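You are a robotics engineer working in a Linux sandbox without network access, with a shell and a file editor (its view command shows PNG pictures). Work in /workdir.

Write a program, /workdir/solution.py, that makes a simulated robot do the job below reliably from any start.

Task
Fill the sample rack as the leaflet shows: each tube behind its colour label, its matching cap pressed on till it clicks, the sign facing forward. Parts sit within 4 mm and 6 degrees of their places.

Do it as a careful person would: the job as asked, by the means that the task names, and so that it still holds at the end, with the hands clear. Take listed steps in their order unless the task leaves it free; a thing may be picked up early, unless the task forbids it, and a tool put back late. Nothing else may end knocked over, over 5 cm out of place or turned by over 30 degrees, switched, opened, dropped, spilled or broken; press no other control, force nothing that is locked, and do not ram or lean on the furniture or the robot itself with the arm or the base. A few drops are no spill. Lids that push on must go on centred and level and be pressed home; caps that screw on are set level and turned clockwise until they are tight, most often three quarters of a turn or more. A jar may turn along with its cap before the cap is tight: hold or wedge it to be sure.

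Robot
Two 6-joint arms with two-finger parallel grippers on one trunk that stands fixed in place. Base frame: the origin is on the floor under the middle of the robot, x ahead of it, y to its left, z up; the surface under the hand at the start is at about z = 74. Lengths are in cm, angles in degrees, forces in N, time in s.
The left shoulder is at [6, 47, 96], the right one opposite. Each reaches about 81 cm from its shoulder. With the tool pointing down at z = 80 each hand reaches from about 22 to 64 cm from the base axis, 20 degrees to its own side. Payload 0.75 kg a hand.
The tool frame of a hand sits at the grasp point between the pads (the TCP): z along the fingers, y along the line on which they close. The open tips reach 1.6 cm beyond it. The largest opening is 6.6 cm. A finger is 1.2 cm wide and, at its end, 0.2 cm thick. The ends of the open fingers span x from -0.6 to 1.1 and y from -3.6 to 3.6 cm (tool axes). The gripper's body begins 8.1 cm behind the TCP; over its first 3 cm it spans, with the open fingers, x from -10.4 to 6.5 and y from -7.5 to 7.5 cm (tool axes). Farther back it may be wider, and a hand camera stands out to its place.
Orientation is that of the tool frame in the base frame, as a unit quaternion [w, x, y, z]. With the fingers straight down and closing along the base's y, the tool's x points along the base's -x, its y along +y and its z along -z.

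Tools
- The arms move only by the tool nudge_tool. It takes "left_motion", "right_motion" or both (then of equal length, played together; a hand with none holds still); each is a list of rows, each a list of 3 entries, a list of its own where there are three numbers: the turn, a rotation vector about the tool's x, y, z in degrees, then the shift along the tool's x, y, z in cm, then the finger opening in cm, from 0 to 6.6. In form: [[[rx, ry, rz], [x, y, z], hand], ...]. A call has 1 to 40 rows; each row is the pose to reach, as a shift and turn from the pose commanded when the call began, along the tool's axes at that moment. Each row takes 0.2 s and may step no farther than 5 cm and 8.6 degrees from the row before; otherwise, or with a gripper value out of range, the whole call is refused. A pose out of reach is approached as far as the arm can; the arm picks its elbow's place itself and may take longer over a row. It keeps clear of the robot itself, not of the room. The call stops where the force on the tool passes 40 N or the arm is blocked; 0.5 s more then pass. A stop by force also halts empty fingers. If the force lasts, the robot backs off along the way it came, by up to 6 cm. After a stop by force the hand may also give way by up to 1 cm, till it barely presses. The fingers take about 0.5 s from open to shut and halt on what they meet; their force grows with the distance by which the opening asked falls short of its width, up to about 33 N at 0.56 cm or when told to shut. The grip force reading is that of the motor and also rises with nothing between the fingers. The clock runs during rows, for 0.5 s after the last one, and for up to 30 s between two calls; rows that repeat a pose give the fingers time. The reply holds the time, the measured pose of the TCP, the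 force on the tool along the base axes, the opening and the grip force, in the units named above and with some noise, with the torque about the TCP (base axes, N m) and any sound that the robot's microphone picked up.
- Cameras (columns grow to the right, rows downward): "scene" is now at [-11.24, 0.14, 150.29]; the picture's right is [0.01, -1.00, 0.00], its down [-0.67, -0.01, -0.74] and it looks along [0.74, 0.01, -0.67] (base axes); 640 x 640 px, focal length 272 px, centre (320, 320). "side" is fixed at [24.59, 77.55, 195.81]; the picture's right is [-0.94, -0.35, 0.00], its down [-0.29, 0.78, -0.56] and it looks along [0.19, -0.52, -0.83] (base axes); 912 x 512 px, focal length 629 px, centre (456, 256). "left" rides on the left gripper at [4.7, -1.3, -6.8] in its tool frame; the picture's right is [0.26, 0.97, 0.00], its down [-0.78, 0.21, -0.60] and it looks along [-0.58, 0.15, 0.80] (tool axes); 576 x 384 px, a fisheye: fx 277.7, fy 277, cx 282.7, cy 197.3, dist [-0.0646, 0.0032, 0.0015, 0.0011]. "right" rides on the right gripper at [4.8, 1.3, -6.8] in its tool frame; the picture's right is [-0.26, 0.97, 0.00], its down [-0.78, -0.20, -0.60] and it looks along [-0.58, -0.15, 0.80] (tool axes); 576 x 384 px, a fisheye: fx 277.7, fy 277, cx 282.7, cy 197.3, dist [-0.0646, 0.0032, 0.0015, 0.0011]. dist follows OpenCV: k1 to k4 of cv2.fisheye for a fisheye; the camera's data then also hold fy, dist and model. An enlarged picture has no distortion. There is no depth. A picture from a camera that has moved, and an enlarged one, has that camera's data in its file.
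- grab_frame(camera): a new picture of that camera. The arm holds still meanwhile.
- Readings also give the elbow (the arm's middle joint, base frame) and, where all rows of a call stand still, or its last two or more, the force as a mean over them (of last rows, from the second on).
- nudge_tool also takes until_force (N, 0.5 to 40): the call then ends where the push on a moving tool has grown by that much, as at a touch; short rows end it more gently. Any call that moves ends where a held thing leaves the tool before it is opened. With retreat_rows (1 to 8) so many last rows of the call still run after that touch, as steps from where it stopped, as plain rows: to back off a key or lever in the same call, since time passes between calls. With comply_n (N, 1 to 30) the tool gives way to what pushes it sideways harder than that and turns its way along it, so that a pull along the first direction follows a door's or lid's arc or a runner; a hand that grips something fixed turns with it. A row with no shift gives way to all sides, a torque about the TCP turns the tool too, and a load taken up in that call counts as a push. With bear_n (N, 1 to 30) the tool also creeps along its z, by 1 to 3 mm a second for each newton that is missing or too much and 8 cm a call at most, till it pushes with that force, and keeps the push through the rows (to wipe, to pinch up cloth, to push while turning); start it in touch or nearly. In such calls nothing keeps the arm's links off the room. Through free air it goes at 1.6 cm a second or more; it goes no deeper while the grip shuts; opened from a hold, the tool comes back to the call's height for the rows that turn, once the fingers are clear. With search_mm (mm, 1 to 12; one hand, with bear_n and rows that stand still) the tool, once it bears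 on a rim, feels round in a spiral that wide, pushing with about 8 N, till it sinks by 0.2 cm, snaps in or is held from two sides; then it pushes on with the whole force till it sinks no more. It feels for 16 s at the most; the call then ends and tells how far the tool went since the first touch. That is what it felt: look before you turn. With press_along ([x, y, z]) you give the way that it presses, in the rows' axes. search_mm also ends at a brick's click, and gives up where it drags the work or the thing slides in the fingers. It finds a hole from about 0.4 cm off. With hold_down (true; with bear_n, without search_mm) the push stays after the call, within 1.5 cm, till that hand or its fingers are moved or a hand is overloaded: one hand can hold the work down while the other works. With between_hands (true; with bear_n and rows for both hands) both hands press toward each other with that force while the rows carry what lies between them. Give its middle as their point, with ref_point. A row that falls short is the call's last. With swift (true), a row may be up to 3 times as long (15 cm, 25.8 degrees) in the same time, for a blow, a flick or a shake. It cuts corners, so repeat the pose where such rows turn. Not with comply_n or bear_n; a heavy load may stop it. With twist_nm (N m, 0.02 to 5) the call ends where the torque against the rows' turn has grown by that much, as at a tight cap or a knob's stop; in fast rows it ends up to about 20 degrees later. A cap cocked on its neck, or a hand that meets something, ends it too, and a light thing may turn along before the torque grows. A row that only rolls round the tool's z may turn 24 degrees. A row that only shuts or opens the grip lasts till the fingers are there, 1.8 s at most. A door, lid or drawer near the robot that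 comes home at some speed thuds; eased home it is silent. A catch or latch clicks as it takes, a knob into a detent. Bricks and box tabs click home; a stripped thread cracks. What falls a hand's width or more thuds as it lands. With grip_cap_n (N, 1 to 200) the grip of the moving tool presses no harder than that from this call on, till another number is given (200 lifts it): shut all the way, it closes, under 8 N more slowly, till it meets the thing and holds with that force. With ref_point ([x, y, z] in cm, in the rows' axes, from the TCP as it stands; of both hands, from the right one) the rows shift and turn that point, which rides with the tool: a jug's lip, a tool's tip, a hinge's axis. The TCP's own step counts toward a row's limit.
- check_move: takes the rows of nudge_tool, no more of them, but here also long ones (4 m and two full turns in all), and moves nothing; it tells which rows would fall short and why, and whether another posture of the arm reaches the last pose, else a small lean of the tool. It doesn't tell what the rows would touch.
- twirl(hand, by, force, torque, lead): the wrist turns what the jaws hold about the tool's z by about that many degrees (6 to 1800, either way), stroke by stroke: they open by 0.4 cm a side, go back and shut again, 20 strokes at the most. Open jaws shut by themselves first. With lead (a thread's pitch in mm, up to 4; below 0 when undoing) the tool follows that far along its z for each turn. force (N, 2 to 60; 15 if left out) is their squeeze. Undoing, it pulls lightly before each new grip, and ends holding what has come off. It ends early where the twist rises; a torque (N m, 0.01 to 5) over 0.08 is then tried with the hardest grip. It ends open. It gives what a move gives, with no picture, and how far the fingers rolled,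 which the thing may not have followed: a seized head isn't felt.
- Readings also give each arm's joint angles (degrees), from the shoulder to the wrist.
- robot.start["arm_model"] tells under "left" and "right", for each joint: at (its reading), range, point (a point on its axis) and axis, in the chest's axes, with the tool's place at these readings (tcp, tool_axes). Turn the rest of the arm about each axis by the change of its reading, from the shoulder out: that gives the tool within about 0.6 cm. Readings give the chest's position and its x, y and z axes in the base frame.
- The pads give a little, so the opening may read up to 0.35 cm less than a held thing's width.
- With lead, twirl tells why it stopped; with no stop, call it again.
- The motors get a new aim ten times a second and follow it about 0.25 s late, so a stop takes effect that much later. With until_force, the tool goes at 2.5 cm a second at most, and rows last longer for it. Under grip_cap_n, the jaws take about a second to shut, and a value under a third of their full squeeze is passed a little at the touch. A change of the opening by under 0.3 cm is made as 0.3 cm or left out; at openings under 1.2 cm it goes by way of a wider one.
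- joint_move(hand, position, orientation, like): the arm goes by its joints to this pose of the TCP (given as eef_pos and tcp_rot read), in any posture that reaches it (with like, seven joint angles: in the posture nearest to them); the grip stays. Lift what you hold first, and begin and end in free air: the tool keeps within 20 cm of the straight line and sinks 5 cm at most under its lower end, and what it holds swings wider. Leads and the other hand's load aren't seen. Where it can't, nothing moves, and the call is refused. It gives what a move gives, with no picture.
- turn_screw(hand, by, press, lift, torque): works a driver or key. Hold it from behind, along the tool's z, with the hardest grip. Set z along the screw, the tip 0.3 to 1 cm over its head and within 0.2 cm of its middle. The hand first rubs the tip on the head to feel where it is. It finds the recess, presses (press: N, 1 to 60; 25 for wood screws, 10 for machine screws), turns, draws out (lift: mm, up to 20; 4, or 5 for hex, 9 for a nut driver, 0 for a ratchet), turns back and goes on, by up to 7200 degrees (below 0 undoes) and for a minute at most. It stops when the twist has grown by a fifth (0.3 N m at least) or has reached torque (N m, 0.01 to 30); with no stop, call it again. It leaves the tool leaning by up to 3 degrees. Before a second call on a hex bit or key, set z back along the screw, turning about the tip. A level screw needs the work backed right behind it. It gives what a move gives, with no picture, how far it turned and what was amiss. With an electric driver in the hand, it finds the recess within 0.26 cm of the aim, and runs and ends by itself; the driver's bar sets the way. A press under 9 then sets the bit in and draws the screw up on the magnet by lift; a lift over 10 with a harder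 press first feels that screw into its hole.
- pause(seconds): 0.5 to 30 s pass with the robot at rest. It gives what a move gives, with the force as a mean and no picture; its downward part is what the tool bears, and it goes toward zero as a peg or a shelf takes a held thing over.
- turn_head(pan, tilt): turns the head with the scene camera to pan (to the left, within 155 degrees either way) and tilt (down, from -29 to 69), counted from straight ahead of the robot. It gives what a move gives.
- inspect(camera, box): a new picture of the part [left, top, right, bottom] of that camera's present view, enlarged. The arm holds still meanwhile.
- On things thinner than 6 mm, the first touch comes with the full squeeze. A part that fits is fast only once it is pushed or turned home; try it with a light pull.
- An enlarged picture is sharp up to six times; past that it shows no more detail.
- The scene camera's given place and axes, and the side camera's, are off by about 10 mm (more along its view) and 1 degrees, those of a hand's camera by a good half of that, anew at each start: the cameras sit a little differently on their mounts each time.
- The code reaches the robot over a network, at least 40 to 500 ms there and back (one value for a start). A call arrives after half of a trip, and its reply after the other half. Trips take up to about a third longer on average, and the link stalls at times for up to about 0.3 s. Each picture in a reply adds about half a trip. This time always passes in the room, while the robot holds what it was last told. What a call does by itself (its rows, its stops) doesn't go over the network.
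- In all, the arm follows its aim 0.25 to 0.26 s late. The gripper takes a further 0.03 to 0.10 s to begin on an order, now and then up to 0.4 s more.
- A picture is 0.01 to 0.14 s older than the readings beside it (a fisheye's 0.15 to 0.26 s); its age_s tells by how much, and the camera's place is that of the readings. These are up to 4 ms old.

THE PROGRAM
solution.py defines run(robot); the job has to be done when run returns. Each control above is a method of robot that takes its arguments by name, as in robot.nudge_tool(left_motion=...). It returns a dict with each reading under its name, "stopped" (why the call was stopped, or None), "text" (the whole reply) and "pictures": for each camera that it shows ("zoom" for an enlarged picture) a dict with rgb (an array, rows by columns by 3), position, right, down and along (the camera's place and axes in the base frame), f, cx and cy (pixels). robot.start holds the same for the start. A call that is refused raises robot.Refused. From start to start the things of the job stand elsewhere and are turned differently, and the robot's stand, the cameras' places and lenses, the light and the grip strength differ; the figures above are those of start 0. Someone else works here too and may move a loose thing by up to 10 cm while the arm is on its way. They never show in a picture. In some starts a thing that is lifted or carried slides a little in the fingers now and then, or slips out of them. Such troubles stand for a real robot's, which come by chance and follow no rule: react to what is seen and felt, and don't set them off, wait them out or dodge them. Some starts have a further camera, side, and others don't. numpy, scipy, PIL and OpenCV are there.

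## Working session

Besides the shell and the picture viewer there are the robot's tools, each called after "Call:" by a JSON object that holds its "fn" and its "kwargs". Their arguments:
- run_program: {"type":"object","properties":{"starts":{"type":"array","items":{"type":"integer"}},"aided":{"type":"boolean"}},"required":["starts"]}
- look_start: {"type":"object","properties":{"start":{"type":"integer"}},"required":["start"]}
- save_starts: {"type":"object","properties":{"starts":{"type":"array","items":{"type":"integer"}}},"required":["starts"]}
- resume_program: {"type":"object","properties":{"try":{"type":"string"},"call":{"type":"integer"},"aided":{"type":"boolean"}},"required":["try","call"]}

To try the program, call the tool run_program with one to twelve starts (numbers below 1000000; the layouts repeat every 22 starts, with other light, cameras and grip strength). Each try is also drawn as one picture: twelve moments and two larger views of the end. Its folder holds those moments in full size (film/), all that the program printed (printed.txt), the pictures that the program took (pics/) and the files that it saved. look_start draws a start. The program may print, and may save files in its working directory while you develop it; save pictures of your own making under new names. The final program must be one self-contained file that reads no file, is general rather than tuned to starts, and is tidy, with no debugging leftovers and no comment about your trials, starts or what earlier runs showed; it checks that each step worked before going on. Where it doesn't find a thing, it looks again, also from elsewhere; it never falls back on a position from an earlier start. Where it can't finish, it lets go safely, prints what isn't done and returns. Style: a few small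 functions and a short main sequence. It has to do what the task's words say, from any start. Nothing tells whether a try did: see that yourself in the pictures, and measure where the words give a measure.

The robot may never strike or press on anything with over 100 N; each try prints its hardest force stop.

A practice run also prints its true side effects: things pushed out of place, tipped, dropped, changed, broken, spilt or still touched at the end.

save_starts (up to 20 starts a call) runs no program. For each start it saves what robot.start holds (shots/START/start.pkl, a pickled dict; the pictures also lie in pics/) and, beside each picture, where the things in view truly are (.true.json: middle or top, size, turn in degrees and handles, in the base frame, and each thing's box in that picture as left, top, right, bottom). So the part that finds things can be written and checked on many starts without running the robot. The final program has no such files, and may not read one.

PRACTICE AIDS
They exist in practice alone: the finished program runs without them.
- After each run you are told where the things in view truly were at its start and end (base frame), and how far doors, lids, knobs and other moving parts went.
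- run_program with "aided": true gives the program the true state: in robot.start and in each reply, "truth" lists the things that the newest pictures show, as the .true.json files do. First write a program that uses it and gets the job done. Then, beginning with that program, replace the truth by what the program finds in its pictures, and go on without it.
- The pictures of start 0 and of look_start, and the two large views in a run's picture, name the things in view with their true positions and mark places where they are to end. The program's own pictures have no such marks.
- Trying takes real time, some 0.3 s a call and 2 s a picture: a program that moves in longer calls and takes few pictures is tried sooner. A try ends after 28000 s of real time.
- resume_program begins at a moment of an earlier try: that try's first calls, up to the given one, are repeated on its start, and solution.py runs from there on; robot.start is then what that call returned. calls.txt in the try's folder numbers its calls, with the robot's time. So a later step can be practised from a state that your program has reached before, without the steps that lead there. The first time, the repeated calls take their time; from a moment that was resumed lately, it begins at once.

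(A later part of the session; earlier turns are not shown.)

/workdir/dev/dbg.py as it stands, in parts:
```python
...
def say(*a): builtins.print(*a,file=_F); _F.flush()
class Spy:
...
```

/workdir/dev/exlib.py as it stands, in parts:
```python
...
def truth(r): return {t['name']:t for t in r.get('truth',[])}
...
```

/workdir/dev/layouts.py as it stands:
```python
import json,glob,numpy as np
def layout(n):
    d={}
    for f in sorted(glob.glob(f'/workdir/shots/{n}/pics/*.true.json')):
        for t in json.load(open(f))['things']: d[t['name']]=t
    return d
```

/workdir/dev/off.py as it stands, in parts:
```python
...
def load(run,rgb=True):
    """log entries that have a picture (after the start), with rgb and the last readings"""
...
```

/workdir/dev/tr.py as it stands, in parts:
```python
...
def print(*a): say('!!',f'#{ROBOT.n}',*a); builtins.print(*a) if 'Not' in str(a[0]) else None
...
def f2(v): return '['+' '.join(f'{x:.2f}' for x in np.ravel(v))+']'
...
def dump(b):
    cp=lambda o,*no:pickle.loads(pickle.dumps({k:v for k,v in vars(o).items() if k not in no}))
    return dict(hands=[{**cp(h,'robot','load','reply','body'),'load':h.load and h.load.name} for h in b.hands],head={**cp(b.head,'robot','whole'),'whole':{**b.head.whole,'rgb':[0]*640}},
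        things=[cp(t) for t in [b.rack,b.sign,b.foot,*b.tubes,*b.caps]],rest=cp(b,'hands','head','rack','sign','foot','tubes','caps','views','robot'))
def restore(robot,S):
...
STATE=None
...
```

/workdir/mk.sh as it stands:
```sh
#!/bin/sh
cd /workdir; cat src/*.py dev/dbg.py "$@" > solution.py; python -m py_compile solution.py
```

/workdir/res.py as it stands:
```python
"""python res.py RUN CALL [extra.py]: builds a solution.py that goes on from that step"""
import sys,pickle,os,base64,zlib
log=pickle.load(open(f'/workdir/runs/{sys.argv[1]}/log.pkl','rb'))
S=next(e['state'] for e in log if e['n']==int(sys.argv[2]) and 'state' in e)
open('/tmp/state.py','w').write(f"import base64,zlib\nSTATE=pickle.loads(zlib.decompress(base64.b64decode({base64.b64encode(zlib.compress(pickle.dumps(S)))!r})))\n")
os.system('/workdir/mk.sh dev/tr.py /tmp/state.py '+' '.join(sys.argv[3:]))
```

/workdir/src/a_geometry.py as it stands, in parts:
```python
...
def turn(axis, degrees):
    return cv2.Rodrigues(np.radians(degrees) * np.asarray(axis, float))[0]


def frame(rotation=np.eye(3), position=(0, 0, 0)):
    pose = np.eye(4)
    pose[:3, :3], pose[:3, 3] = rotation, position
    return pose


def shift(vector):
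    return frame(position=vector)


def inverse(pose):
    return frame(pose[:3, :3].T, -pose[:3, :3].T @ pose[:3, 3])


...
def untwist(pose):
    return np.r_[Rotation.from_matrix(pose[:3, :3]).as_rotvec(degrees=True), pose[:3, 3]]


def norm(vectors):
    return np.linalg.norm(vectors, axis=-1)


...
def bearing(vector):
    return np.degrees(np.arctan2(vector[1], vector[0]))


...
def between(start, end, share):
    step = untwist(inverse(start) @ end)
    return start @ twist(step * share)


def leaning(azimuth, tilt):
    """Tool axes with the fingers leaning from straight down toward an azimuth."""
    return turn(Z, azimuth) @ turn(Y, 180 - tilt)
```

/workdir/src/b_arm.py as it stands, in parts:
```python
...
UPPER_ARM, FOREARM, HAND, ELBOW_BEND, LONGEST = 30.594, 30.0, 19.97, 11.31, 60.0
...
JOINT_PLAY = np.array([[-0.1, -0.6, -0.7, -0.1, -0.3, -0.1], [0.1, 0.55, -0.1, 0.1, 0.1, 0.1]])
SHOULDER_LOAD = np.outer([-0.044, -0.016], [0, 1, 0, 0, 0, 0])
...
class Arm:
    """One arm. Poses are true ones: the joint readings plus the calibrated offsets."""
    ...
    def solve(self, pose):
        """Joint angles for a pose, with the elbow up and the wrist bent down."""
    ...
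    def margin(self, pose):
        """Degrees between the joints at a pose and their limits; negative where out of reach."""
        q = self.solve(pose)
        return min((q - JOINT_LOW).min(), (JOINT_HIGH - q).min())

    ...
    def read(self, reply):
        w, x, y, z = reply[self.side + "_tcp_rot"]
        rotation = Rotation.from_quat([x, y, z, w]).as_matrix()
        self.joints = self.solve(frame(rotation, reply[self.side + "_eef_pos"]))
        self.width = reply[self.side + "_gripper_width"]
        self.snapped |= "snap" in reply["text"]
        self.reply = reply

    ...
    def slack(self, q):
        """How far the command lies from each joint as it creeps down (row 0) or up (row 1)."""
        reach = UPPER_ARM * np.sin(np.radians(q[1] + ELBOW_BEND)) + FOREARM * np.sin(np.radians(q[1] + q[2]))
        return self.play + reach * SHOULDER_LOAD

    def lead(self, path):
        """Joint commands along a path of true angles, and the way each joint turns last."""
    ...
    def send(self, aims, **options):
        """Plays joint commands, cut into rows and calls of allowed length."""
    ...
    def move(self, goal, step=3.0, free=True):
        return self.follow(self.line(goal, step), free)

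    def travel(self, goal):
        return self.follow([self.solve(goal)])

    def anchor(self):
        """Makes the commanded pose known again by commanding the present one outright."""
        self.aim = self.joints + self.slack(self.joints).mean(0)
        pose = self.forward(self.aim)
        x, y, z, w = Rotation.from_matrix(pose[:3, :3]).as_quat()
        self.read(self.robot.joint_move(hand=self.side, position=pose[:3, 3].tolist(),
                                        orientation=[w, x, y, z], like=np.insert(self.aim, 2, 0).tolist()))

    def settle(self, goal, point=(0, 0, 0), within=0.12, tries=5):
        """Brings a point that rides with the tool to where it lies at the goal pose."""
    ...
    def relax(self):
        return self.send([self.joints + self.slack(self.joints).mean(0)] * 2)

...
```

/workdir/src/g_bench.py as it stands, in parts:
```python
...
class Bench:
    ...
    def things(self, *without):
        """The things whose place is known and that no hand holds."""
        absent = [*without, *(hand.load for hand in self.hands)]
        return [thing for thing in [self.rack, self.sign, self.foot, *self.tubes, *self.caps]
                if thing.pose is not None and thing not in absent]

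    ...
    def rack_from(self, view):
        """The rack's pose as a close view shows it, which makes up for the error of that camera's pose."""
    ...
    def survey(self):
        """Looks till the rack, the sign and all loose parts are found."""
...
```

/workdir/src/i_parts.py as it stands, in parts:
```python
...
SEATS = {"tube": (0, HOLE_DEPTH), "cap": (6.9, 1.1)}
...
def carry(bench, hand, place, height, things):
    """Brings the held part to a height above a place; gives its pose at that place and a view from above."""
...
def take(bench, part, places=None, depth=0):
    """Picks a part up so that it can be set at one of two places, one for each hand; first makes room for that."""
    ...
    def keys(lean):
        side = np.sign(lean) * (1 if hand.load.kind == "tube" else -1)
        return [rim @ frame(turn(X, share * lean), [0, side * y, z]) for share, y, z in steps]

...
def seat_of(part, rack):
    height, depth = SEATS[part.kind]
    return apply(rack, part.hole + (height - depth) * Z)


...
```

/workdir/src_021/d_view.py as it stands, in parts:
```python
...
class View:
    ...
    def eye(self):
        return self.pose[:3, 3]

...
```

```bash
cd /workdir; sed -n 620,628p runs/022_start16/calls.txt | cut -c1-400; cat q5.py; python - <<'E'
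import pickle
log=pickle.load(open('/workdir/runs/022_start16/log.pkl','rb'))
print(log[627]['text'])
print(log[-1].keys())
print([e['time_s'] for e in log if 'time_s' in e][-1])
E
nproc; free -g
```

```text
620 1096.4 s nudge_tool
621 1098.1 s nudge_tool
622 1099.5 s nudge_tool
623 1100.9 s nudge_tool
624 1102.3 s nudge_tool
625 1103.8 s nudge_tool
626 1105.2 s nudge_tool
627 1110.3 s nudge_tool
628 1112.8 s nudge_tool
exec(open('dev/off.py').read())
log,P=load(sys.argv[1],False); side=sys.argv[2]
for e in log[int(sys.argv[3]):int(sys.argv[4])]:
    if side+'_eef_pos' in e: print(e['n'],e['call'],e['time_s'],e[side+'_eef_pos'],e[side+'_joint angles'],e[side+'_ft_force'],e[side+'_gripper_width'],e['stopped'] or '',[l[:150] for l in e['text'].split('\n') if not l.startswith(('time_s','left_','right_','chest','head','left joints','right joints','stops so'))])
    else: print(e['n'],e['call'])
time_s: 1110.3
left_eef_pos: [27.56, 46.7, 106.13]
left_tcp_rot: [-0.003, 0.003, 1.0, -0.007]
left_ft_force: [1.1, 0.4, -0.4]
left_moment: [-0.01, -0.03, 0.03]
left_gripper_width: 4.45
left_grip_force: 0.0
left_joint angles: [0.1, -27.0, 0.0, 115.8, 0.8, 91.6, -0.3]
left_elbow: [-2.31, 47.0, 125.4]
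right_eef_pos: [32.99, 10.62, 86.61]
right_tcp_rot: [0.188, -0.361, 0.912, 0.057]
right_ft_force: [7.2, 20.1, 1.7]
right_moment: [-0.27, 0.19, -0.1]
right_gripper_width: 2.99
right_grip_force: 32.5
right_joint angles: [68.4, 51.8, 0.0, 47.6, -12.7, 61.4, 29.3]
right_elbow: [16.01, -21.7, 109.9]
right joints allow a turn about the tool's z of: [140.0, -200.0]
chest position: [-0.01, 0.02, 96.01]
chest axes: [[1.0, 0.0, 0.0], [0.0, 1.0, 0.0], [0.0, 0.0, 1.0]]
head pan, tilt: [-0.1, 48.0]
stops so far: 1, the hardest at 40 N
dict_keys(['stopped', 'text', '3.30 times; it has an f, cx and cy of its own', 'truth', 'call', 'n', 'kw', 'pictures', 'view', 'note'])
1879.8
2
               total        used        free      shared  buff/cache   available
Mem:               3           0           3           0           0           3
Swap:              0           0           0
```

```bash
cd /workdir; cat > dev/e_fr.py <<'E'
def run(robot):
    robot=Spy(robot); A=Arm(robot,'left'),Arm(robot,'right'); D=[]
    for a in A:
        a.anchor(); a.travel(frame(leaning(0,0),[28,47*a.sign,106]))
    for a in A:
        for x,y,z,t in ((30,45,97,0),(38,28,97,10),(36,10,97,14),(34,-4,96,22),(33,-11,95,30),(55,30,96,22),(44,42,97,4)):
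            p=np.array([x,y*a.sign,z]); pose=frame(leaning(bearing(p-a.shoulder),t),p)
            if a.margin(pose)<3: continue
            q=a.solve(pose); a.send([q,q])
            for s in ([1,1,1,1,1,1],[-1,-1,-1,-1,-1,-1],[1,1,-1,1,-1,1],[-1,-1,1,-1,1,-1]):
                s=np.array(s); base=q+a.slack(q).mean(0)
                a.send([base-2.5*s]*2)
                a.send(list(np.linspace(base-2.5*s,base+2.5*s,12))+[base+2.5*s])
                D.append((a.side,a.joints.copy(),a.aim-a.joints,s,a.reply[a.side+'_ft_force']))
        a.travel(frame(leaning(0,0),[28,47*a.sign,106]))
    pickle.dump(D,open('fr.pkl','wb'))
E
./mk.sh dev/e_fr.py
```

```text
(no output)
```

Call:
{"fn": "run_program", "kwargs": {"starts": [16,0,5,11,3,8]}}

```text
start 16: the program ran to its end; ended at 308 s after 132 calls; force stops 0; side effects: none; picture: runs/023_start16/film.png
truly, at the start (base frame, cm): sample rack middle [55.0, -5.9, 79.9], turned 5.0 degrees; black button tube middle [51.1, 41.9, 78.8], turned 155.0 degrees; red button tube middle [59.2, -23.5, 78.8], turned -122.0 degrees; blue button tube middle [37.6, 19.1, 78.8], turned 133.0 degrees; yellow button tube middle [62.1, -29.4, 78.8], turned -95.0 degrees; green button tube middle [55.8, 30.7, 78.8], turned -114.0 degrees; pink button tube middle [63.9, -37.9, 78.8], turned -80.0 degrees; orange button tube middle [44.4, 13.7, 78.8], turned -92.0 degrees; purple button tube middle [64.6, -22.2, 78.8], turned -104.0 degrees; header sign middle [75.6, 18.1, 79.2], turned -103.0 degrees; black tube cap middle [51.8, -26.4, 75.0], turned 95.0 degrees; red tube cap middle [55.2, 20.0, 75.0], turned 28.0 degrees; blue tube cap middle [32.6, -28.8, 75.0], turned 152.0 degrees; yellow tube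 cap middle [56.1, 8.8, 75.0], turned -127.0 degrees; green tube cap middle [33.0, -12.2, 75.0], turned 56.0 degrees; pink tube cap middle [36.7, 24.3, 75.0], turned -88.0 degrees
truly, at the end (base frame, cm): sample rack middle [55.0, -5.9, 79.9], turned 5.0 degrees; black button tube middle [51.1, 41.9, 78.8], turned 155.0 degrees; red button tube middle [59.2, -23.5, 78.8], turned -122.0 degrees; blue button tube middle [37.6, 19.1, 78.8], turned 133.0 degrees; yellow button tube middle [62.1, -29.4, 78.8], turned -95.0 degrees; green button tube middle [55.8, 30.7, 78.8], turned -114.0 degrees; pink button tube middle [63.9, -37.9, 78.8], turned -80.0 degrees; orange button tube middle [44.4, 13.7, 78.8], turned -92.0 degrees; purple button tube middle [64.6, -22.2, 78.8], turned -104.0 degrees; header sign middle [75.6, 18.1, 79.2], turned -103.0 degrees; black tube cap middle [51.8, -26.4, 75.0], turned 95.0 degrees; red tube cap middle [55.2, 20.0, 75.0], turned 28.0 degrees; blue tube cap middle [32.6, -28.8, 75.0], turned 152.0 degrees; yellow tube cap middle [56.1, 8.8, 75.0], turned -127.0 degrees; green tube cap middle [33.0, -12.2, 75.0], turned 56.0 degrees; pink tube cap middle [36.7, 24.3, 75.0], turned -88.0 degrees

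start 0: the program ran to its end; ended at 275 s after 132 calls; force stops 0; side effects: none; picture: runs/023_start0/film.png
truly, at the start (base frame, cm): sample rack middle [62.7, 12.1, 79.9], turned -89.0 degrees; black button tube middle [54.6, 50.3, 78.8], turned -45.0 degrees; red button tube middle [58.9, -15.2, 78.8], turned -67.0 degrees; blue button tube middle [43.3, 25.5, 78.8], turned -112.0 degrees; yellow button tube middle [61.2, -24.4, 78.8], turned -121.0 degrees; green button tube middle [61.0, 32.2, 78.8], turned -62.0 degrees; pink button tube middle [50.3, -30.8, 78.8], turned -87.0 degrees; orange button tube middle [50.6, 18.1, 78.8], turned -106.0 degrees; purple button tube middle [51.7, -20.2, 78.8], turned -67.0 degrees; header sign middle [69.6, 41.2, 79.2], turned -59.0 degrees; black tube cap middle [33.7, -10.8, 75.0], turned 140.0 degrees; red tube cap middle [53.0, 39.3, 75.0], turned -5.0 degrees; blue tube cap middle [54.1, -36.6, 75.0], turned -163.0 degrees; yellow tube cap middle [49.8, 28.9, 75.0], turned -116.0 degrees; green tube cap middle [44.4, -10.3, 75.0], turned -124.0 degrees; pink tube cap middle [37.5, 32.1, 75.0], turned -45.0 degrees
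truly, at the end (base frame, cm): sample rack middle [62.7, 12.1, 79.9], turned -89.0 degrees; black button tube middle [54.6, 50.3, 78.8], turned -45.0 degrees; red button tube middle [58.9, -15.2, 78.8], turned -67.0 degrees; blue button tube middle [43.3, 25.5, 78.8], turned -112.0 degrees; yellow button tube middle [61.2, -24.4, 78.8], turned -121.0 degrees; green button tube middle [61.0, 32.2, 78.8], turned -62.0 degrees; pink button tube middle [50.3, -30.8, 78.8], turned -87.0 degrees; orange button tube middle [50.6, 18.1, 78.8], turned -106.0 degrees; purple button tube middle [51.7, -20.2, 78.8], turned -67.0 degrees; header sign middle [69.6, 41.2, 79.2], turned -59.0 degrees; black tube cap middle [33.7, -10.8, 75.0], turned 140.0 degrees; red tube cap middle [53.0, 39.3, 75.0], turned -5.0 degrees; blue tube cap middle [54.1, -36.6, 75.0], turned -163.0 degrees; yellow tube cap middle [49.8, 28.9, 75.0], turned -116.0 degrees; green tube cap middle [44.4, -10.3, 75.0], turned -124.0 degrees; pink tube cap middle [37.5, 32.1, 75.0], turned -45.0 degrees

start 5: the program ran to its end; ended at 278 s after 132 calls; force stops 0; side effects: none; picture: runs/023_start5/film.png
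truly, at the start (base frame, cm): sample rack middle [61.9, -10.8, 79.9], turned -101.0 degrees; black button tube middle [58.2, 34.7, 78.8], turned -61.0 degrees; red button tube middle [64.0, -34.2, 78.8], turned -90.0 degrees; blue button tube middle [52.4, 18.9, 78.8], turned -94.0 degrees; yellow button tube middle [62.4, -44.9, 78.8], turned -54.0 degrees; green button tube middle [57.3, 27.6, 78.8], turned -112.0 degrees; pink button tube middle [61.7, -54.8, 78.8], turned -108.0 degrees; orange button tube middle [46.4, 5.8, 78.8], turned -98.0 degrees; purple button tube middle [54.1, -37.0, 78.8], turned -56.0 degrees; header sign middle [64.0, 15.3, 79.2], turned -51.0 degrees; black tube cap middle [48.4, -37.1, 75.0], turned 105.0 degrees; red tube cap middle [37.5, 23.5, 75.0], turned -23.0 degrees; blue tube cap middle [36.1, -48.4, 75.0], turned 153.0 degrees; yellow tube cap middle [32.6, 1.2, 75.0], turned -59.0 degrees; green tube cap middle [47.2, -25.5, 75.0], turned 71.0 degrees; pink tube cap middle [47.4, 20.5, 75.0], turned -97.0 degrees
truly, at the end (base frame, cm): sample rack middle [61.9, -10.8, 79.9], turned -101.0 degrees; black button tube middle [58.2, 34.7, 78.8], turned -61.0 degrees; red button tube middle [64.0, -34.2, 78.8], turned -90.0 degrees; blue button tube middle [52.4, 18.9, 78.8], turned -94.0 degrees; yellow button tube middle [62.4, -44.9, 78.8], turned -54.0 degrees; green button tube middle [57.3, 27.6, 78.8], turned -112.0 degrees; pink button tube middle [61.7, -54.8, 78.8], turned -108.0 degrees; orange button tube middle [46.4, 5.8, 78.8], turned -98.0 degrees; purple button tube middle [54.1, -37.0, 78.8], turned -56.0 degrees; header sign middle [64.0, 15.3, 79.2], turned -51.0 degrees; black tube cap middle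 [48.4, -37.1, 75.0], turned 105.0 degrees; red tube cap middle [37.5, 23.5, 75.0], turned -23.0 degrees; blue tube cap middle [36.1, -48.4, 75.0], turned 153.0 degrees; yellow tube cap middle [32.6, 1.2, 75.0], turned -59.0 degrees; green tube cap middle [47.2, -25.5, 75.0], turned 71.0 degrees; pink tube cap middle [47.4, 20.5, 75.0], turned -97.0 degrees

start 11: the program ran to its end; ended at 308 s after 132 calls; force stops 0; side effects: none; picture: runs/023_start11/film.png
truly, at the start (base frame, cm): sample rack middle [56.2, -1.5, 79.9], turned -92.0 degrees; black button tube middle [63.2, 43.3, 78.8], turned -76.0 degrees; red button tube middle [57.3, -20.4, 78.8], turned -95.0 degrees; blue button tube middle [52.6, 26.6, 78.8], turned -88.0 degrees; yellow button tube middle [58.3, -33.3, 78.8], turned -83.0 degrees; green button tube middle [52.1, 37.8, 78.8], turned -121.0 degrees; pink button tube middle [54.6, -37.8, 78.8], turned -3.0 degrees; orange button tube middle [55.8, 21.9, 78.8], turned -104.0 degrees; purple button tube middle [51.7, -27.4, 78.8], turned -110.0 degrees; header sign middle [62.0, 29.5, 79.2], turned -89.0 degrees; black tube cap middle [33.2, -18.6, 75.0], turned 107.0 degrees; red tube cap middle [40.1, 32.4, 75.0], turned -48.0 degrees; blue tube cap middle [35.3, -39.5, 75.0], turned -145.0 degrees; yellow tube cap middle [41.5, 17.8, 75.0], turned -104.0 degrees; green tube cap middle [39.6, -16.2, 75.0], turned 67.0 degrees; pink tube cap middle [34.8, 23.6, 75.0], turned 131.0 degrees
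truly, at the end (base frame, cm): sample rack middle [56.2, -1.5, 79.9], turned -92.0 degrees; black button tube middle [63.2, 43.3, 78.8], turned -76.0 degrees; red button tube middle [57.3, -20.4, 78.8], turned -95.0 degrees; blue button tube middle [52.6, 26.6, 78.8], turned -88.0 degrees; yellow button tube middle [58.3, -33.3, 78.8], turned -83.0 degrees; green button tube middle [52.1, 37.8, 78.8], turned -121.0 degrees; pink button tube middle [54.6, -37.8, 78.8], turned -3.0 degrees; orange button tube middle [55.8, 21.9, 78.8], turned -104.0 degrees; purple button tube middle [51.7, -27.4, 78.8], turned -110.0 degrees; header sign middle [62.0, 29.5, 79.2], turned -89.0 degrees; black tube cap middle [33.2, -18.6, 75.0], turned 107.0 degrees; red tube cap middle [40.1, 32.4, 75.0], turned -48.0 degrees; blue tube cap middle [35.3, -39.5, 75.0], turned -145.0 degrees; yellow tube cap middle [41.5, 17.8, 75.0], turned -104.0 degrees; green tube cap middle [39.6, -16.2, 75.0], turned 67.0 degrees; pink tube cap middle [34.8, 23.6, 75.0], turned 131.0 degrees

start 3: the program ran to its end; ended at 311 s after 132 calls; force stops 0; side effects: none; picture: runs/023_start3/film.png
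truly, at the start (base frame, cm): sample rack middle [61.9, -9.2, 79.9], turned -99.0 degrees; black button tube middle [56.8, 30.2, 78.8], turned 147.0 degrees; red button tube middle [46.6, -24.4, 78.8], turned -110.0 degrees; blue button tube middle [61.3, 20.0, 78.8], turned -88.0 degrees; yellow button tube middle [54.5, -31.4, 78.8], turned -88.0 degrees; green button tube middle [53.4, 23.6, 78.8], turned -55.0 degrees; pink button tube middle [52.6, -47.3, 78.8], turned -88.0 degrees; orange button tube middle [62.1, 11.6, 78.8], turned -85.0 degrees; purple button tube middle [63.6, -39.0, 78.8], turned -94.0 degrees; header sign middle [72.8, 18.2, 79.2], turned -76.0 degrees; black tube cap middle [51.6, -40.4, 75.0], turned 111.0 degrees; red tube cap middle [35.4, 12.9, 75.0], turned 21.0 degrees; blue tube cap middle [37.2, -45.8, 75.0], turned -147.0 degrees; yellow tube cap middle [39.2, -0.6, 75.0], turned -73.0 degrees; green tube cap middle [43.9, -32.0, 75.0], turned 60.0 degrees; pink tube cap middle [44.4, 20.4, 75.0], turned -41.0 degrees
truly, at the end (base frame, cm): sample rack middle [61.9, -9.2, 79.9], turned -99.0 degrees; black button tube middle [56.8, 30.2, 78.8], turned 147.0 degrees; red button tube middle [46.6, -24.4, 78.8], turned -110.0 degrees; blue button tube middle [61.3, 20.0, 78.8], turned -88.0 degrees; yellow button tube middle [54.5, -31.4, 78.8], turned -88.0 degrees; green button tube middle [53.4, 23.6, 78.8], turned -55.0 degrees; pink button tube middle [52.6, -47.3, 78.8], turned -88.0 degrees; orange button tube middle [62.1, 11.6, 78.8], turned -85.0 degrees; purple button tube middle [63.6, -39.0, 78.8], turned -94.0 degrees; header sign middle [72.8, 18.2, 79.2], turned -76.0 degrees; black tube cap middle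 [51.6, -40.4, 75.0], turned 111.0 degrees; red tube cap middle [35.4, 12.9, 75.0], turned 21.0 degrees; blue tube cap middle [37.2, -45.8, 75.0], turned -147.0 degrees; yellow tube cap middle [39.2, -0.6, 75.0], turned -73.0 degrees; green tube cap middle [43.9, -32.0, 75.0], turned 60.0 degrees; pink tube cap middle [44.4, 20.4, 75.0], turned -41.0 degrees

start 8: the program ran to its end; ended at 282 s after 132 calls; force stops 0; side effects: none; picture: runs/023_start8/film.png
truly, at the start (base frame, cm): sample rack middle [60.0, -10.4, 79.9], turned -102.0 degrees; black button tube middle [59.3, 24.6, 78.8], turned -80.0 degrees; red button tube middle [63.5, -34.0, 78.8], turned -67.0 degrees; blue button tube middle [58.8, 17.3, 78.8], turned -15.0 degrees; yellow button tube middle [52.5, -44.8, 78.8], turned 134.0 degrees; green button tube middle [52.3, 17.5, 78.8], turned -86.0 degrees; pink button tube middle [63.7, -43.0, 78.8], turned -84.0 degrees; orange button tube middle [51.1, 11.4, 78.8], turned -75.0 degrees; purple button tube middle [58.4, -37.2, 78.8], turned -59.0 degrees; header sign middle [66.7, 19.9, 79.2], turned -96.0 degrees; black tube cap middle [52.7, -30.2, 75.0], turned 109.0 degrees; red tube cap middle [51.1, 28.1, 75.0], turned 8.0 degrees; blue tube cap middle [32.3, -39.3, 75.0], turned -170.0 degrees; yellow tube cap middle [44.8, 2.1, 75.0], turned -118.0 degrees; green tube cap middle [41.5, -22.1, 75.0], turned 47.0 degrees; pink tube cap middle [35.4, 11.9, 75.0], turned -33.0 degrees
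truly, at the end (base frame, cm): sample rack middle [60.0, -10.4, 79.9], turned -102.0 degrees; black button tube middle [59.3, 24.6, 78.8], turned -80.0 degrees; red button tube middle [63.5, -34.0, 78.8], turned -67.0 degrees; blue button tube middle [58.8, 17.3, 78.8], turned -15.0 degrees; yellow button tube middle [52.5, -44.8, 78.8], turned 134.0 degrees; green button tube middle [52.3, 17.5, 78.8], turned -86.0 degrees; pink button tube middle [63.7, -43.0, 78.8], turned -84.0 degrees; orange button tube middle [51.1, 11.4, 78.8], turned -75.0 degrees; purple button tube middle [58.4, -37.2, 78.8], turned -59.0 degrees; header sign middle [66.7, 19.9, 79.2], turned -96.0 degrees; black tube cap middle [52.7, -30.2, 75.0], turned 109.0 degrees; red tube cap middle [51.1, 28.1, 75.0], turned 8.0 degrees; blue tube cap middle [32.3, -39.3, 75.0], turned -170.0 degrees; yellow tube cap middle [44.8, 2.1, 75.0], turned -118.0 degrees; green tube cap middle [41.5, -22.1, 75.0], turned 47.0 degrees; pink tube cap middle [35.4, 11.9, 75.0], turned -33.0 degrees
```

```bash
cd /workdir; cat > r1.py <<'E'
exec(open('dev/off.py').read())
for n in (16,0,5,11,3,8):
    D=pickle.load(open(f'runs/023_start{n}/fr.pkl','rb'))
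    for side in ('left','right'):
        d=[x for x in D if x[0]==side]
        print(n,side)
        for i in (0,2,4,5):
            g=d[4*i:4*i+4]
            if not g: continue
            q=np.mean([x[1] for x in g],0); U=np.array([x[2] for x in g]); S=np.array([x[3] for x in g])
            reach=UPPER_ARM*np.sin(np.radians(q[1]+ELBOW_BEND))+FOREARM*np.sin(np.radians(q[1]+q[2]))
            lo=np.array([U[S[:,j]<0,j].mean() for j in range(6)]); hi=np.array([U[S[:,j]>0,j].mean() for j in range(6)])
            sp=np.array([max(np.ptp(U[S[:,j]<0,j]),np.ptp(U[S[:,j]>0,j])) for j in range(6)])
            m=JOINT_PLAY+reach*SHOULDER_LOAD
            if n in(16,0) or i in (0,4): print(f'  {reach:.0f} lo',lo-m[0],'hi',hi-m[1],'sp',sp[1:3])
E
python r1.py
```

```text
16 left
  24 lo [-0.07  0.42 -0.09  0.07 -0.03 -0.23] hi [-0.07 -0.09  0.17  0.11  0.13 -0.08] sp [0.17 0.17]
  43 lo [-0.17  0.36 -0.05  0.16 -0.16 -0.2 ] hi [-0.02 -0.06  0.08  0.08  0.03 -0.23] sp [0.14 0.3 ]
  54 lo [-0.12  0.07 -0.    0.22  0.01 -0.13] hi [ 0.06 -0.21  0.21  0.06 -0.28 -0.01] sp [0.37 1.03]
  44 lo [-0.19  0.1  -0.21  0.19  0.04 -0.45] hi [-0.09 -0.11  0.24  0.29  0.02 -0.23] sp [0.11 0.27]
16 right
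  24 lo [-0.12  0.61  0.1   0.05 -0.16 -0.24] hi [ 0.18  0.01 -0.01  0.09  0.18  0.04] sp [0.51 0.12]
  43 lo [-0.01  0.07  0.13 -0.11  0.03 -0.1 ] hi [ 0.04 -0.26  0.39  0.07 -0.1   0.  ] sp [0.15 0.22]
  54 lo [-0.02 -0.1   0.71 -0.13 -0.46 -0.03] hi [-0.05 -0.38  0.07  0.18 -0.07 -0.03] sp [0.49 0.18]
  44 lo [-0.09  0.24  0.08 -0.06 -0.25 -0.09] hi [-0.05 -0.07  0.06  0.22  0.2   0.05] sp [0.06 0.29]
0 left
  24 lo [ 0.17  0.2   0.07 -0.06 -0.01  0.17] hi [ 0.38 -0.21  0.35  0.02  0.07  0.4 ] sp [0.4 0.4]
  43 lo [ 0.01 -0.05  0.41  0.07 -0.4  -0.2 ] hi [-0.   -0.21  0.09  0.16  0.15  0.18] sp [0.55 0.66]
  54 lo [ 0.02  0.06  0.26 -0.06 -0.46  0.01] hi [ 0.04  0.11 -0.56  0.1   0.25 -0.03] sp [0.79 0.88]
  44 lo [-0.02  0.01 -0.11  0.08 -0.03 -0.19] hi [0.16 0.03 0.14 0.01 0.07 0.35] sp [0.08 0.37]
0 right
  24 lo [-0.12  0.37  0.   -0.03 -0.   -0.09] hi [-0.1  -0.06  0.11  0.18  0.15 -0.19] sp [0.25 0.13]
  43 lo [-0.13  0.22 -0.09  0.18  0.06 -0.3 ] hi [-0.   -0.01  0.04  0.19  0.2   0.  ] sp [0.23 0.43]
  54 lo [ 0.01  0.07  0.3  -0.23 -0.32  0.25] hi [-0.03  0.02 -0.43  0.37 -0.02 -0.2 ] sp [0.76 0.64]
  44 lo [-0.06  0.01  0.01 -0.01 -0.14 -0.25] hi [ 0.05  0.06  0.13  0.25 -0.24  0.15] sp [0.07 0.4 ]
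5 left
  24 lo [-0.17  0.41  0.13  0.19 -0.12 -0.26] hi [-0.04 -0.11  0.14  0.08  0.12  0.06] sp [0.42 0.07]
  54 lo [-0.02 -0.15  0.21 -0.14 -0.3   0.17] hi [ 0.01 -0.19  0.2   0.15  0.02 -0.08] sp [0.19 0.44]
5 right
  24 lo [ 0.06  0.47  0.17 -0.02  0.07  0.1 ] hi [ 0.08 -0.34  0.28  0.    0.1   0.17] sp [0.17 0.18]
  54 lo [ 0.02  0.22  0.02 -0.14  0.04  0.18] hi [ 0.07 -0.25 -0.22  0.02  0.43 -0.13] sp [0.34 0.51]
11 left
  24 lo [-0.09  0.4  -0.21 -0.08  0.1   0.08] hi [0.05 0.02 0.19 0.04 0.13 0.12] sp [0.14 0.17]
  54 lo [ 0.09 -0.09  0.27 -0.42 -0.33  0.38] hi [-0.04  0.03 -0.2   0.19  0.17 -0.2 ] sp [0.46 0.71]
11 right
  24 lo [ 0.14  0.39 -0.01 -0.18 -0.12  0.25] hi [ 0.02 -0.26  0.23  0.06  0.17  0.1 ] sp [0.11 0.12]
  54 lo [-0.02  0.15 -0.15  0.05 -0.17 -0.11] hi [ 0.05 -0.11  0.09  0.04  0.14 -0.02] sp [0.2  0.43]
3 left
  24 lo [ 0.23  0.47  0.02 -0.12  0.16  0.28] hi [-0.13 -0.11  0.15  0.25  0.01 -0.15] sp [0.28 0.23]
  54 lo [-0.09  0.29  0.06  0.03  0.06 -0.06] hi [ 0.08 -0.23  0.07  0.21  0.05 -0.04] sp [0.06 0.36]
3 right
  24 lo [ 0.05  0.51 -0.22 -0.17  0.14  0.12] hi [-0.02  0.09  0.11  0.11  0.23  0.01] sp [0.04 0.22]
  54 lo [-0.09  0.12  0.04  0.02 -0.24 -0.04] hi [ 0.05 -0.02 -0.1  -0.01 -0.03 -0.  ] sp [0.26 0.19]
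8 left
  24 lo [-0.23  0.36  0.03 -0.05 -0.09 -0.3 ] hi [ 0.15 -0.32  0.39 -0.02  0.02  0.29] sp [0.11 0.21]
  54 lo [ 0.05  0.11 -0.65 -0.21  0.28  0.2 ] hi [-0.09  0.13 -0.07  0.3   0.05 -0.27] sp [0.25 0.82]
8 right
  24 lo [ 0.3   0.2   0.06 -0.06 -0.19  0.2 ] hi [ 0.03 -0.03  0.16  0.13  0.15 -0.01] sp [0.5  0.35]
  54 lo [ 0.08 -0.12  0.13 -0.26 -0.12  0.27] hi [-0.02  0.01 -0.02  0.27  0.21 -0.12] sp [0.48 1.43]
```

```bash
cd /workdir; cat > dev/e_cap.py <<'E'
def resumed(robot):
    bench=restore(robot,STATE); bench.survey()
    part=next(p for p in sorted(bench.tubes + bench.caps, key=lambda part: (-part.hole[1], part.kind == "cap", part.hole[0])) if not p.done)
    place, depth = shift(seat_of(part, bench.rack.pose)), SEATS[part.kind][1]
    hand = take(bench, part, [place] * 2); things=bench.things(bench.tubes[part.layer]); hand.snapped=False
    for s in (1,1.6,2.2):
        pose, view = carry(bench, hand, place, 7, things); rack=bench.rack_from(view)
        for lean in (12,-12):
          for aside in (0,-0.3,0.3,0):
            rim = frame(pose[:3, :3], seat_of(part, rack)) @ shift([aside, 0, depth])
            side = np.sign(lean) * (1 if hand.load.kind == "tube" else -1)
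            steps = [(1, 0.45, 0.9), (1, 0.45, -0.4*s), (1, -0.5*s, -0.5*s), (0, -0.5*s, -max(0.7,0.5*s)), (0, 0, -max(0.8,0.5*s))]
            keys=[rim @ frame(turn(X, share * lean), [0, side * y, z]) for share, y, z in steps]
            tool=inverse(hand.hold)
            hand.move(shift(1.5 * Z) @ keys[0] @ tool); hand.move(keys[0] @ tool, 1); hand.settle(keys[0] @ tool, hand.hold[:3,3])
            rel=lambda:f2((inverse(rim)@hand.pose@hand.hold)[:3,3]*[1,side,1])
            out=[rel()]
            for start, end in zip(keys, keys[1:]):
                change = untwist(inverse(start) @ end)
                count = int(max(norm(change[:3]) / 2, norm(change[3:]) / 0.25)) + 1
                aims,way=hand.lead([hand.solve(between(start, end, (i + 1) / count) @ tool) for i in range(count)]) if 0 else (None,None)
                out.append([hand.solve(between(start, end, (i + 1) / count) @ tool) for i in range(count)])
            aims,way=hand.lead(sum(out[1:],[])); hand.send(aims[:1]); aims=aims[1:]
            for k in range(1,5):
                n=len(out[k]); hand.send(aims[:n]+aims[n-1:n]); aims=aims[n:]; out[k]=rel()
            z=(inverse(rim)@hand.pose@hand.hold)[2,3]; T=robot.truth['sample rack']
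            say(s,lean,aside,'OK  ' if z<-0.35 else 'MISS',*out,T['centre'][:2],T['yaw'],hand.snapped)
            if hand.snapped: return
            hand.relax(); hand.move(shift(2.5*Z)@hand.pose,0.5,free=False)
        say('play',f2((hand.play-JOINT_PLAY)[0]),f2((hand.play-JOINT_PLAY)[1]))
E
python res.py 022_start16 600 dev/e_cap.py
```

```text
(no output)
```

Call:
{"fn": "resume_program", "kwargs": {"try": "022_start16", "call": 600, "aided": true}}

```text
start 16: the program ran to its end; ended at 1661 s after 348 calls; force stops 1, the hardest at 40 N; side effects: bt black cap is still touched; picture: runs/024_start16/film.png
truly, at the start (base frame, cm): sample rack middle [55.0, -5.9, 79.9], turned 5.0 degrees; black button tube middle [51.1, 41.9, 78.8], turned 155.0 degrees; red button tube middle [59.2, -23.5, 78.8], turned -122.0 degrees; blue button tube middle [37.6, 19.1, 78.8], turned 133.0 degrees; yellow button tube middle [62.1, -29.4, 78.8], turned -95.0 degrees; green button tube middle [55.8, 30.7, 78.8], turned -114.0 degrees; pink button tube middle [63.9, -37.9, 78.8], turned -80.0 degrees; orange button tube middle [44.4, 13.7, 78.8], turned -92.0 degrees; purple button tube middle [64.6, -22.2, 78.8], turned -104.0 degrees; header sign middle [75.6, 18.1, 79.2], turned -103.0 degrees; black tube cap middle [51.8, -26.4, 75.0], turned 95.0 degrees; red tube cap middle [55.2, 20.0, 75.0], turned 28.0 degrees; blue tube cap middle [32.6, -28.8, 75.0], turned 152.0 degrees; yellow tube cap middle [56.1, 8.8, 75.0], turned -127.0 degrees; green tube cap middle [33.0, -12.2, 75.0], turned 56.0 degrees; pink tube cap middle [36.7, 24.3, 75.0], turned -88.0 degrees
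truly, at the end (base frame, cm): sample rack middle [37.5, -0.6, 79.9], turned -89.0 degrees; black button tube middle [32.7, 10.8, 79.8], turned 148.0 degrees; red button tube middle [33.0, 4.3, 79.8], turned -81.0 degrees; blue button tube middle [33.1, -2.3, 79.8], turned 171.0 degrees; yellow button tube middle [33.2, -8.8, 79.8], turned -85.0 degrees; green button tube middle [39.3, 7.5, 83.0], turned -103.0 degrees; pink button tube middle [39.4, 1.1, 83.0], turned -62.0 degrees; orange button tube middle [39.5, -5.4, 83.0], turned -153.0 degrees; purple button tube middle [39.7, -12.0, 83.0], turned -114.0 degrees; header sign middle [75.6, 18.1, 79.2], turned -103.0 degrees; black tube cap middle [32.6, 10.7, 87.8], turned 96.0 degrees; red tube cap middle [55.2, 20.0, 75.0], turned 28.0 degrees; blue tube cap middle [32.6, -28.8, 75.0], turned 152.0 degrees; yellow tube cap middle [63.7, 11.2, 75.0], turned -144.0 degrees; green tube cap middle [39.3, 7.5, 87.6], turned 150.0 degrees; pink tube cap middle [39.4, 1.1, 87.6], turned -152.0 degrees
```

```bash
cd /workdir; cat runs/024_start16/out.txt | cut -c1-170
```

```text
#5 locate black cap [51.98 -26.21] moved [-0.22 0.09] sup 0.89 vs true [0.18 0.19]
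#7 locate black cap [51.90 -26.25] moved [-0.08 -0.04] sup 0.92 vs true [0.10 0.15]
#15 hold r black cap tilt 22 w 2.99 fit [0.04 0.11 0.25] sup 0.79 true-mine [0.36 -0.12 -0.02] tilt 0 vs 1
#19 hold r black cap tilt 22 w 2.99 fit [-0.15 -0.06 0.07] sup 0.91 true-mine [0.08 -0.23 -0.37] tilt 0 vs 1
#19 rack [37.48 -0.49 73.87] yaw -89.2 lean 0.3 sup 0.85
1 12 0 OK   [0.05 0.50 1.12] [0.23 0.47 0.06] [-0.01 -0.33 -0.25] [0.03 -0.40 -0.40] [0.28 0.05 -0.57] [37.5, -0.6] -89.0 False
1 12 -0.3 MISS [-0.03 0.38 0.90] [0.28 0.41 0.11] [0.24 -0.26 -0.03] [0.25 -0.30 -0.07] [0.30 -0.01 -0.14] [37.5, -0.6] -89.0 False
1 12 0.3 OK   [0.10 0.55 1.07] [0.27 0.54 0.10] [0.11 -0.43 -0.23] [0.07 -0.41 -0.29] [0.27 0.11 -0.47] [37.5, -0.6] -89.0 False
1 12 0 OK   [0.01 0.56 0.97] [0.25 0.49 0.15] [0.06 -0.36 -0.30] [0.10 -0.42 -0.43] [0.19 0.13 -0.38] [37.5, -0.6] -89.0 False
1 -12 0 OK   [-0.02 0.50 0.96] [0.30 0.29 0.48] [0.17 -0.53 -0.07] [0.21 -0.40 -0.30] [-0.00 -0.12 -0.49] [37.5, -0.6] -89.0 False
1 -12 -0.3 MISS [-0.00 0.53 1.12] [0.23 0.20 0.08] [0.33 -0.65 0.20] [0.21 -0.49 -0.16] [0.12 -0.11 -0.20] [37.5, -0.6] -89.0 False
1 -12 0.3 OK   [-0.16 0.28 -0.06] [0.25 0.31 0.36] [0.22 -0.49 0.13] [0.07 -0.48 -0.64] [0.05 -0.12 -0.55] [37.5, -0.6] -89.0 False
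1 -12 0 MISS [0.44 0.51 2.21] [0.40 0.41 0.40] [0.26 -0.60 -0.34] [0.23 -0.46 -0.59] [0.25 -0.00 -0.19] [37.5, -0.6] -89.0 False
play [-0.16 0.70 0.70 0.02 -0.11 0.08] [0.01 -0.27 0.25 0.58 -0.51 0.02]
#124 hold r black cap tilt 22 w 2.99 fit [0.02 0.00 0.01] sup 0.91 true-mine [0.09 -0.22 -0.36] tilt 1 vs 1
#124 rack [37.46 -0.49 73.86] yaw -89.3 lean 0.4 sup 0.81
1.6 12 0 OK   [0.12 0.48 1.40] [0.22 0.52 0.20] [0.13 -0.66 -0.23] [0.13 -0.73 -0.13] [0.10 0.06 -0.60] [37.5, -0.6] -89.0 False
1.6 12 -0.3 MISS [0.13 0.47 1.58] [0.12 0.31 0.25] [0.21 -0.62 0.21] [0.20 -0.73 -0.03] [0.23 0.01 -0.13] [37.5, -0.6] -89.0 False
1.6 12 0.3 OK   [0.20 0.30 1.75] [0.24 0.61 0.32] [0.16 -0.74 -0.15] [0.18 -0.74 -0.03] [0.10 -0.04 -0.40] [37.5, -0.6] -89.0 False
1.6 12 0 MISS [0.11 0.69 1.34] [0.09 0.34 0.19] [0.16 -0.74 -0.14] [0.12 -0.77 -0.12] [0.12 0.07 -0.26] [37.5, -0.6] -89.0 False
1.6 -12 0 MISS [-0.04 0.42 1.16] [0.15 0.62 0.28] [0.05 -0.74 -0.51] [0.03 -0.84 -0.69] [0.20 0.02 -0.08] [37.5, -0.6] -89.0 False
1.6 -12 -0.3 MISS [0.12 0.38 1.58] [0.13 0.49 0.19] [0.08 -0.73 -0.50] [0.02 -0.68 -0.66] [0.13 -0.08 -0.15] [37.5, -0.6] -89.0 False
1.6 -12 0.3 MISS [-0.08 0.38 0.90] [0.05 0.47 0.02] [0.06 -0.64 -0.50] [-0.05 -0.85 -0.76] [0.17 -0.01 -0.13] [37.5, -0.6] -89.0 False
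1.6 -12 0 MISS [-0.00 0.42 1.25] [0.16 0.50 0.29] [0.26 -0.69 0.29] [0.20 -0.68 0.01] [0.16 0.01 -0.04] [37.5, -0.6] -89.0 False
play [-0.18 0.70 0.60 0.29 0.04 -0.34] [0.01 -0.27 0.39 0.70 -0.36 0.02]
#238 hold r black cap tilt 22 w 2.99 fit [-0.11 0.01 0.01] sup 0.97 true-mine [0.14 -0.19 -0.36] tilt 0 vs 0
#238 rack [37.46 -0.50 73.88] yaw -89.3 lean 0.4 sup 0.82
2.2 12 0 OK   [0.10 0.43 1.39] [0.10 0.36 -0.16] [0.08 -0.85 -0.36] [0.18 -0.97 -0.36] [0.02 0.04 -1.06] [37.5, -0.6] -89.0 False
2.2 12 -0.3 OK   [-0.02 0.55 1.32] [0.07 0.37 0.08] [0.29 -0.79 0.08] [0.24 -0.80 -0.18] [-0.05 0.02 -0.95] [37.5, -0.6] -89.0 False
2.2 12 0.3 OK   [0.18 0.34 1.83] [0.15 0.28 0.05] [0.23 -0.77 -0.33] [0.14 -0.82 -0.40] [0.05 -0.06 -1.03] [37.5, -0.6] -89.0 False
2.2 12 0 OK   [0.13 0.46 1.65] [0.07 0.58 -0.26] [0.09 -0.85 -0.31] [0.22 -0.98 -0.38] [-0.01 -0.00 -1.03] [37.5, -0.6] -89.0 False
2.2 -12 0 OK   [0.06 0.53 1.53] [0.19 0.22 -0.12] [0.15 -0.78 -0.54] [0.09 -1.04 -0.78] [0.09 -0.07 -0.50] [37.5, -0.6] -89.0 False
2.2 -12 -0.3 OK   [0.03 0.65 1.50] [0.06 0.46 -0.08] [0.07 -0.79 -0.48] [0.05 -0.75 -0.68] [0.05 -0.09 -0.38] [37.5, -0.6] -89.0 False
2.2 -12 0.3 MISS [0.22 0.43 1.45] [0.13 0.51 -0.10] [0.10 -0.54 -0.17] [0.15 -0.73 -0.15] [0.12 0.08 -0.26] [37.5, -0.6] -89.0 False
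2.2 -12 0 MISS [-0.08 0.39 1.01] [0.13 0.53 -0.12] [0.12 -0.89 -0.53] [0.05 -0.98 -0.84] [0.12 -0.02 -0.32] [37.5, -0.6] -89.0 False
play [-0.10 0.63 0.60 0.29 -0.17 -0.31] [0.01 -0.27 0.63 0.68 -0.30 0.02]
```

```bash
cd /workdir; cat > dev/e_fr2.py <<'E'
def run(robot):
    robot=Spy(robot); a=Arm(robot,'right'); l=Arm(robot,'left'); D=[]
    l.anchor(); l.travel(frame(leaning(0,0),[28,47,106]))
    a.anchor(); q=np.array([68.4,47.,47.6,-12.7,61.4,29.3]); a.send([q-[0,8,0,0,0,0],q,q])
    base=q+a.slack(q).mean(0); a.send([base]*2)
    def rec(tag): D.append((tag,a.reply['time_s'],a.aim.copy(),a.joints.copy(),a.reply['right_ft_force'],a.reply['right_moment']))
    for j in (1,2,4):
        for d in list(np.arange(0,2.6,.25))+[2.5]*3+list(np.arange(2.5,-2.6,-.25))+[-2.5]*3+list(np.arange(-2.5,0.1,.5)):
            a.send([base+d*np.eye(6)[j]]*2); rec(j)
    pickle.dump(D,open('fr.pkl','wb'))
E
./mk.sh dev/e_fr2.py
```

```text
(no output)
```

Call:
{"fn": "run_program", "kwargs": {"starts": [16]}}

```text
start 16: the program ran to its end; ended at 174 s after 137 calls; force stops 0; side effects: none; picture: runs/025_start16/film.png
truly, at the start (base frame, cm): sample rack middle [55.0, -5.9, 79.9], turned 5.0 degrees; black button tube middle [51.1, 41.9, 78.8], turned 155.0 degrees; red button tube middle [59.2, -23.5, 78.8], turned -122.0 degrees; blue button tube middle [37.6, 19.1, 78.8], turned 133.0 degrees; yellow button tube middle [62.1, -29.4, 78.8], turned -95.0 degrees; green button tube middle [55.8, 30.7, 78.8], turned -114.0 degrees; pink button tube middle [63.9, -37.9, 78.8], turned -80.0 degrees; orange button tube middle [44.4, 13.7, 78.8], turned -92.0 degrees; purple button tube middle [64.6, -22.2, 78.8], turned -104.0 degrees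; header sign middle [75.6, 18.1, 79.2], turned -103.0 degrees; black tube cap middle [51.8, -26.4, 75.0], turned 95.0 degrees; red tube cap middle [55.2, 20.0, 75.0], turned 28.0 degrees; blue tube cap middle [32.6, -28.8, 75.0], turned 152.0 degrees; yellow tube cap middle [56.1, 8.8, 75.0], turned -127.0 degrees; green tube cap middle [33.0, -12.2, 75.0], turned 56.0 degrees; pink tube cap middle [36.7, 24.3, 75.0], turned -88.0 degrees
truly, at the end (base frame, cm): sample rack middle [55.0, -5.9, 79.9], turned 5.0 degrees; black button tube middle [51.1, 41.9, 78.8], turned 155.0 degrees; red button tube middle [59.2, -23.5, 78.8], turned -122.0 degrees; blue button tube middle [37.6, 19.1, 78.8], turned 133.0 degrees; yellow button tube middle [62.1, -29.4, 78.8], turned -95.0 degrees; green button tube middle [55.8, 30.7, 78.8], turned -114.0 degrees; pink button tube middle [63.9, -37.9, 78.8], turned -80.0 degrees; orange button tube middle [44.4, 13.7, 78.8], turned -92.0 degrees; purple button tube middle [64.6, -22.2, 78.8], turned -104.0 degrees; header sign middle [75.6, 18.1, 79.2], turned -103.0 degrees; black tube cap middle [51.8, -26.4, 75.0], turned 95.0 degrees; red tube cap middle [55.2, 20.0, 75.0], turned 28.0 degrees; blue tube cap middle [32.6, -28.8, 75.0], turned 152.0 degrees; yellow tube cap middle [56.1, 8.8, 75.0], turned -127.0 degrees; green tube cap middle [33.0, -12.2, 75.0], turned 56.0 degrees; pink tube cap middle [36.7, 24.3, 75.0], turned -88.0 degrees
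```

```bash
cd /workdir; cat > r2.py <<'E'
import pickle,sys,numpy as np,cv2
D=pickle.load(open(f'runs/{sys.argv[1]}/fr.pkl','rb'))
im=np.full((420,1260,3),255,np.uint8)
for i,j in enumerate((1,2,4)):
    d=[x for x in D if x[0]==j]; A=np.array([x[2] for x in d]); Q=np.array([x[3] for x in d])
    for k,c in ((1,(0,0,255)),(2,(0,160,0)),(4,(255,0,0))):
        P=np.c_[210+420*i+70*(A[:,j]-A[0,j]),210-70*(Q[:,k]-Q[0,k])].astype(np.int32)
        cv2.polylines(im,[P],False,c,1,cv2.LINE_AA)
        for p in P: cv2.circle(im,tuple(map(int,p)),2,c,-1)
    print(j,'u',np.round((A-Q)[:,j],2).tolist())
cv2.imwrite('v/m.png',im)
E
python r2.py 025_start16
```

```text
1 u [-2.22, -1.82, -1.52, -1.34, -1.03, -0.87, -0.62, -0.72, -0.43, -0.78, -0.63, -0.62, -0.73, -0.72, -0.66, -1.03, -1.25, -1.57, -1.79, -1.97, -2.17, -2.47, -2.58, -2.89, -3.06, -2.98, -3.03, -2.92, -3.09, -2.94, -3.11, -3.25, -3.13, -2.91, -2.65, -2.67, -2.58, -2.7, -2.54, -1.94, -1.51, -1.0, -0.45, -0.11]
2 u [-1.12, -0.64, -0.45, -0.28, -0.06, -0.46, -0.9, -1.36, -1.06, -0.87, -0.39, -0.46, -0.58, -0.64, -0.6, -0.73, -0.97, -0.77, -0.9, -0.91, -1.11, -0.32, -0.67, -0.12, -0.37, -0.82, -0.72, -0.63, -0.15, -0.44, -0.78, -0.78, -0.03, -0.38, 0.38, 0.43, 0.41, 0.47, 0.45, -0.49, -0.18, -0.09, 0.17, -0.43]
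4 u [-0.12, 0.08, 0.16, 0.16, 0.13, 0.16, 0.05, 0.12, 0.04, 0.1, 0.11, 0.17, -0.1, 0.04, -0.08, -0.45, 0.14, 0.01, -0.23, 0.14, -0.28, 0.39, 0.08, -0.32, -0.4, -0.71, -0.51, -0.7, -0.11, -0.02, -0.24, 0.01, -0.25, -0.18, -0.52, -0.5, -0.52, -0.61, -0.47, 0.28, -0.07, 0.47, 0.55, 0.68]
```

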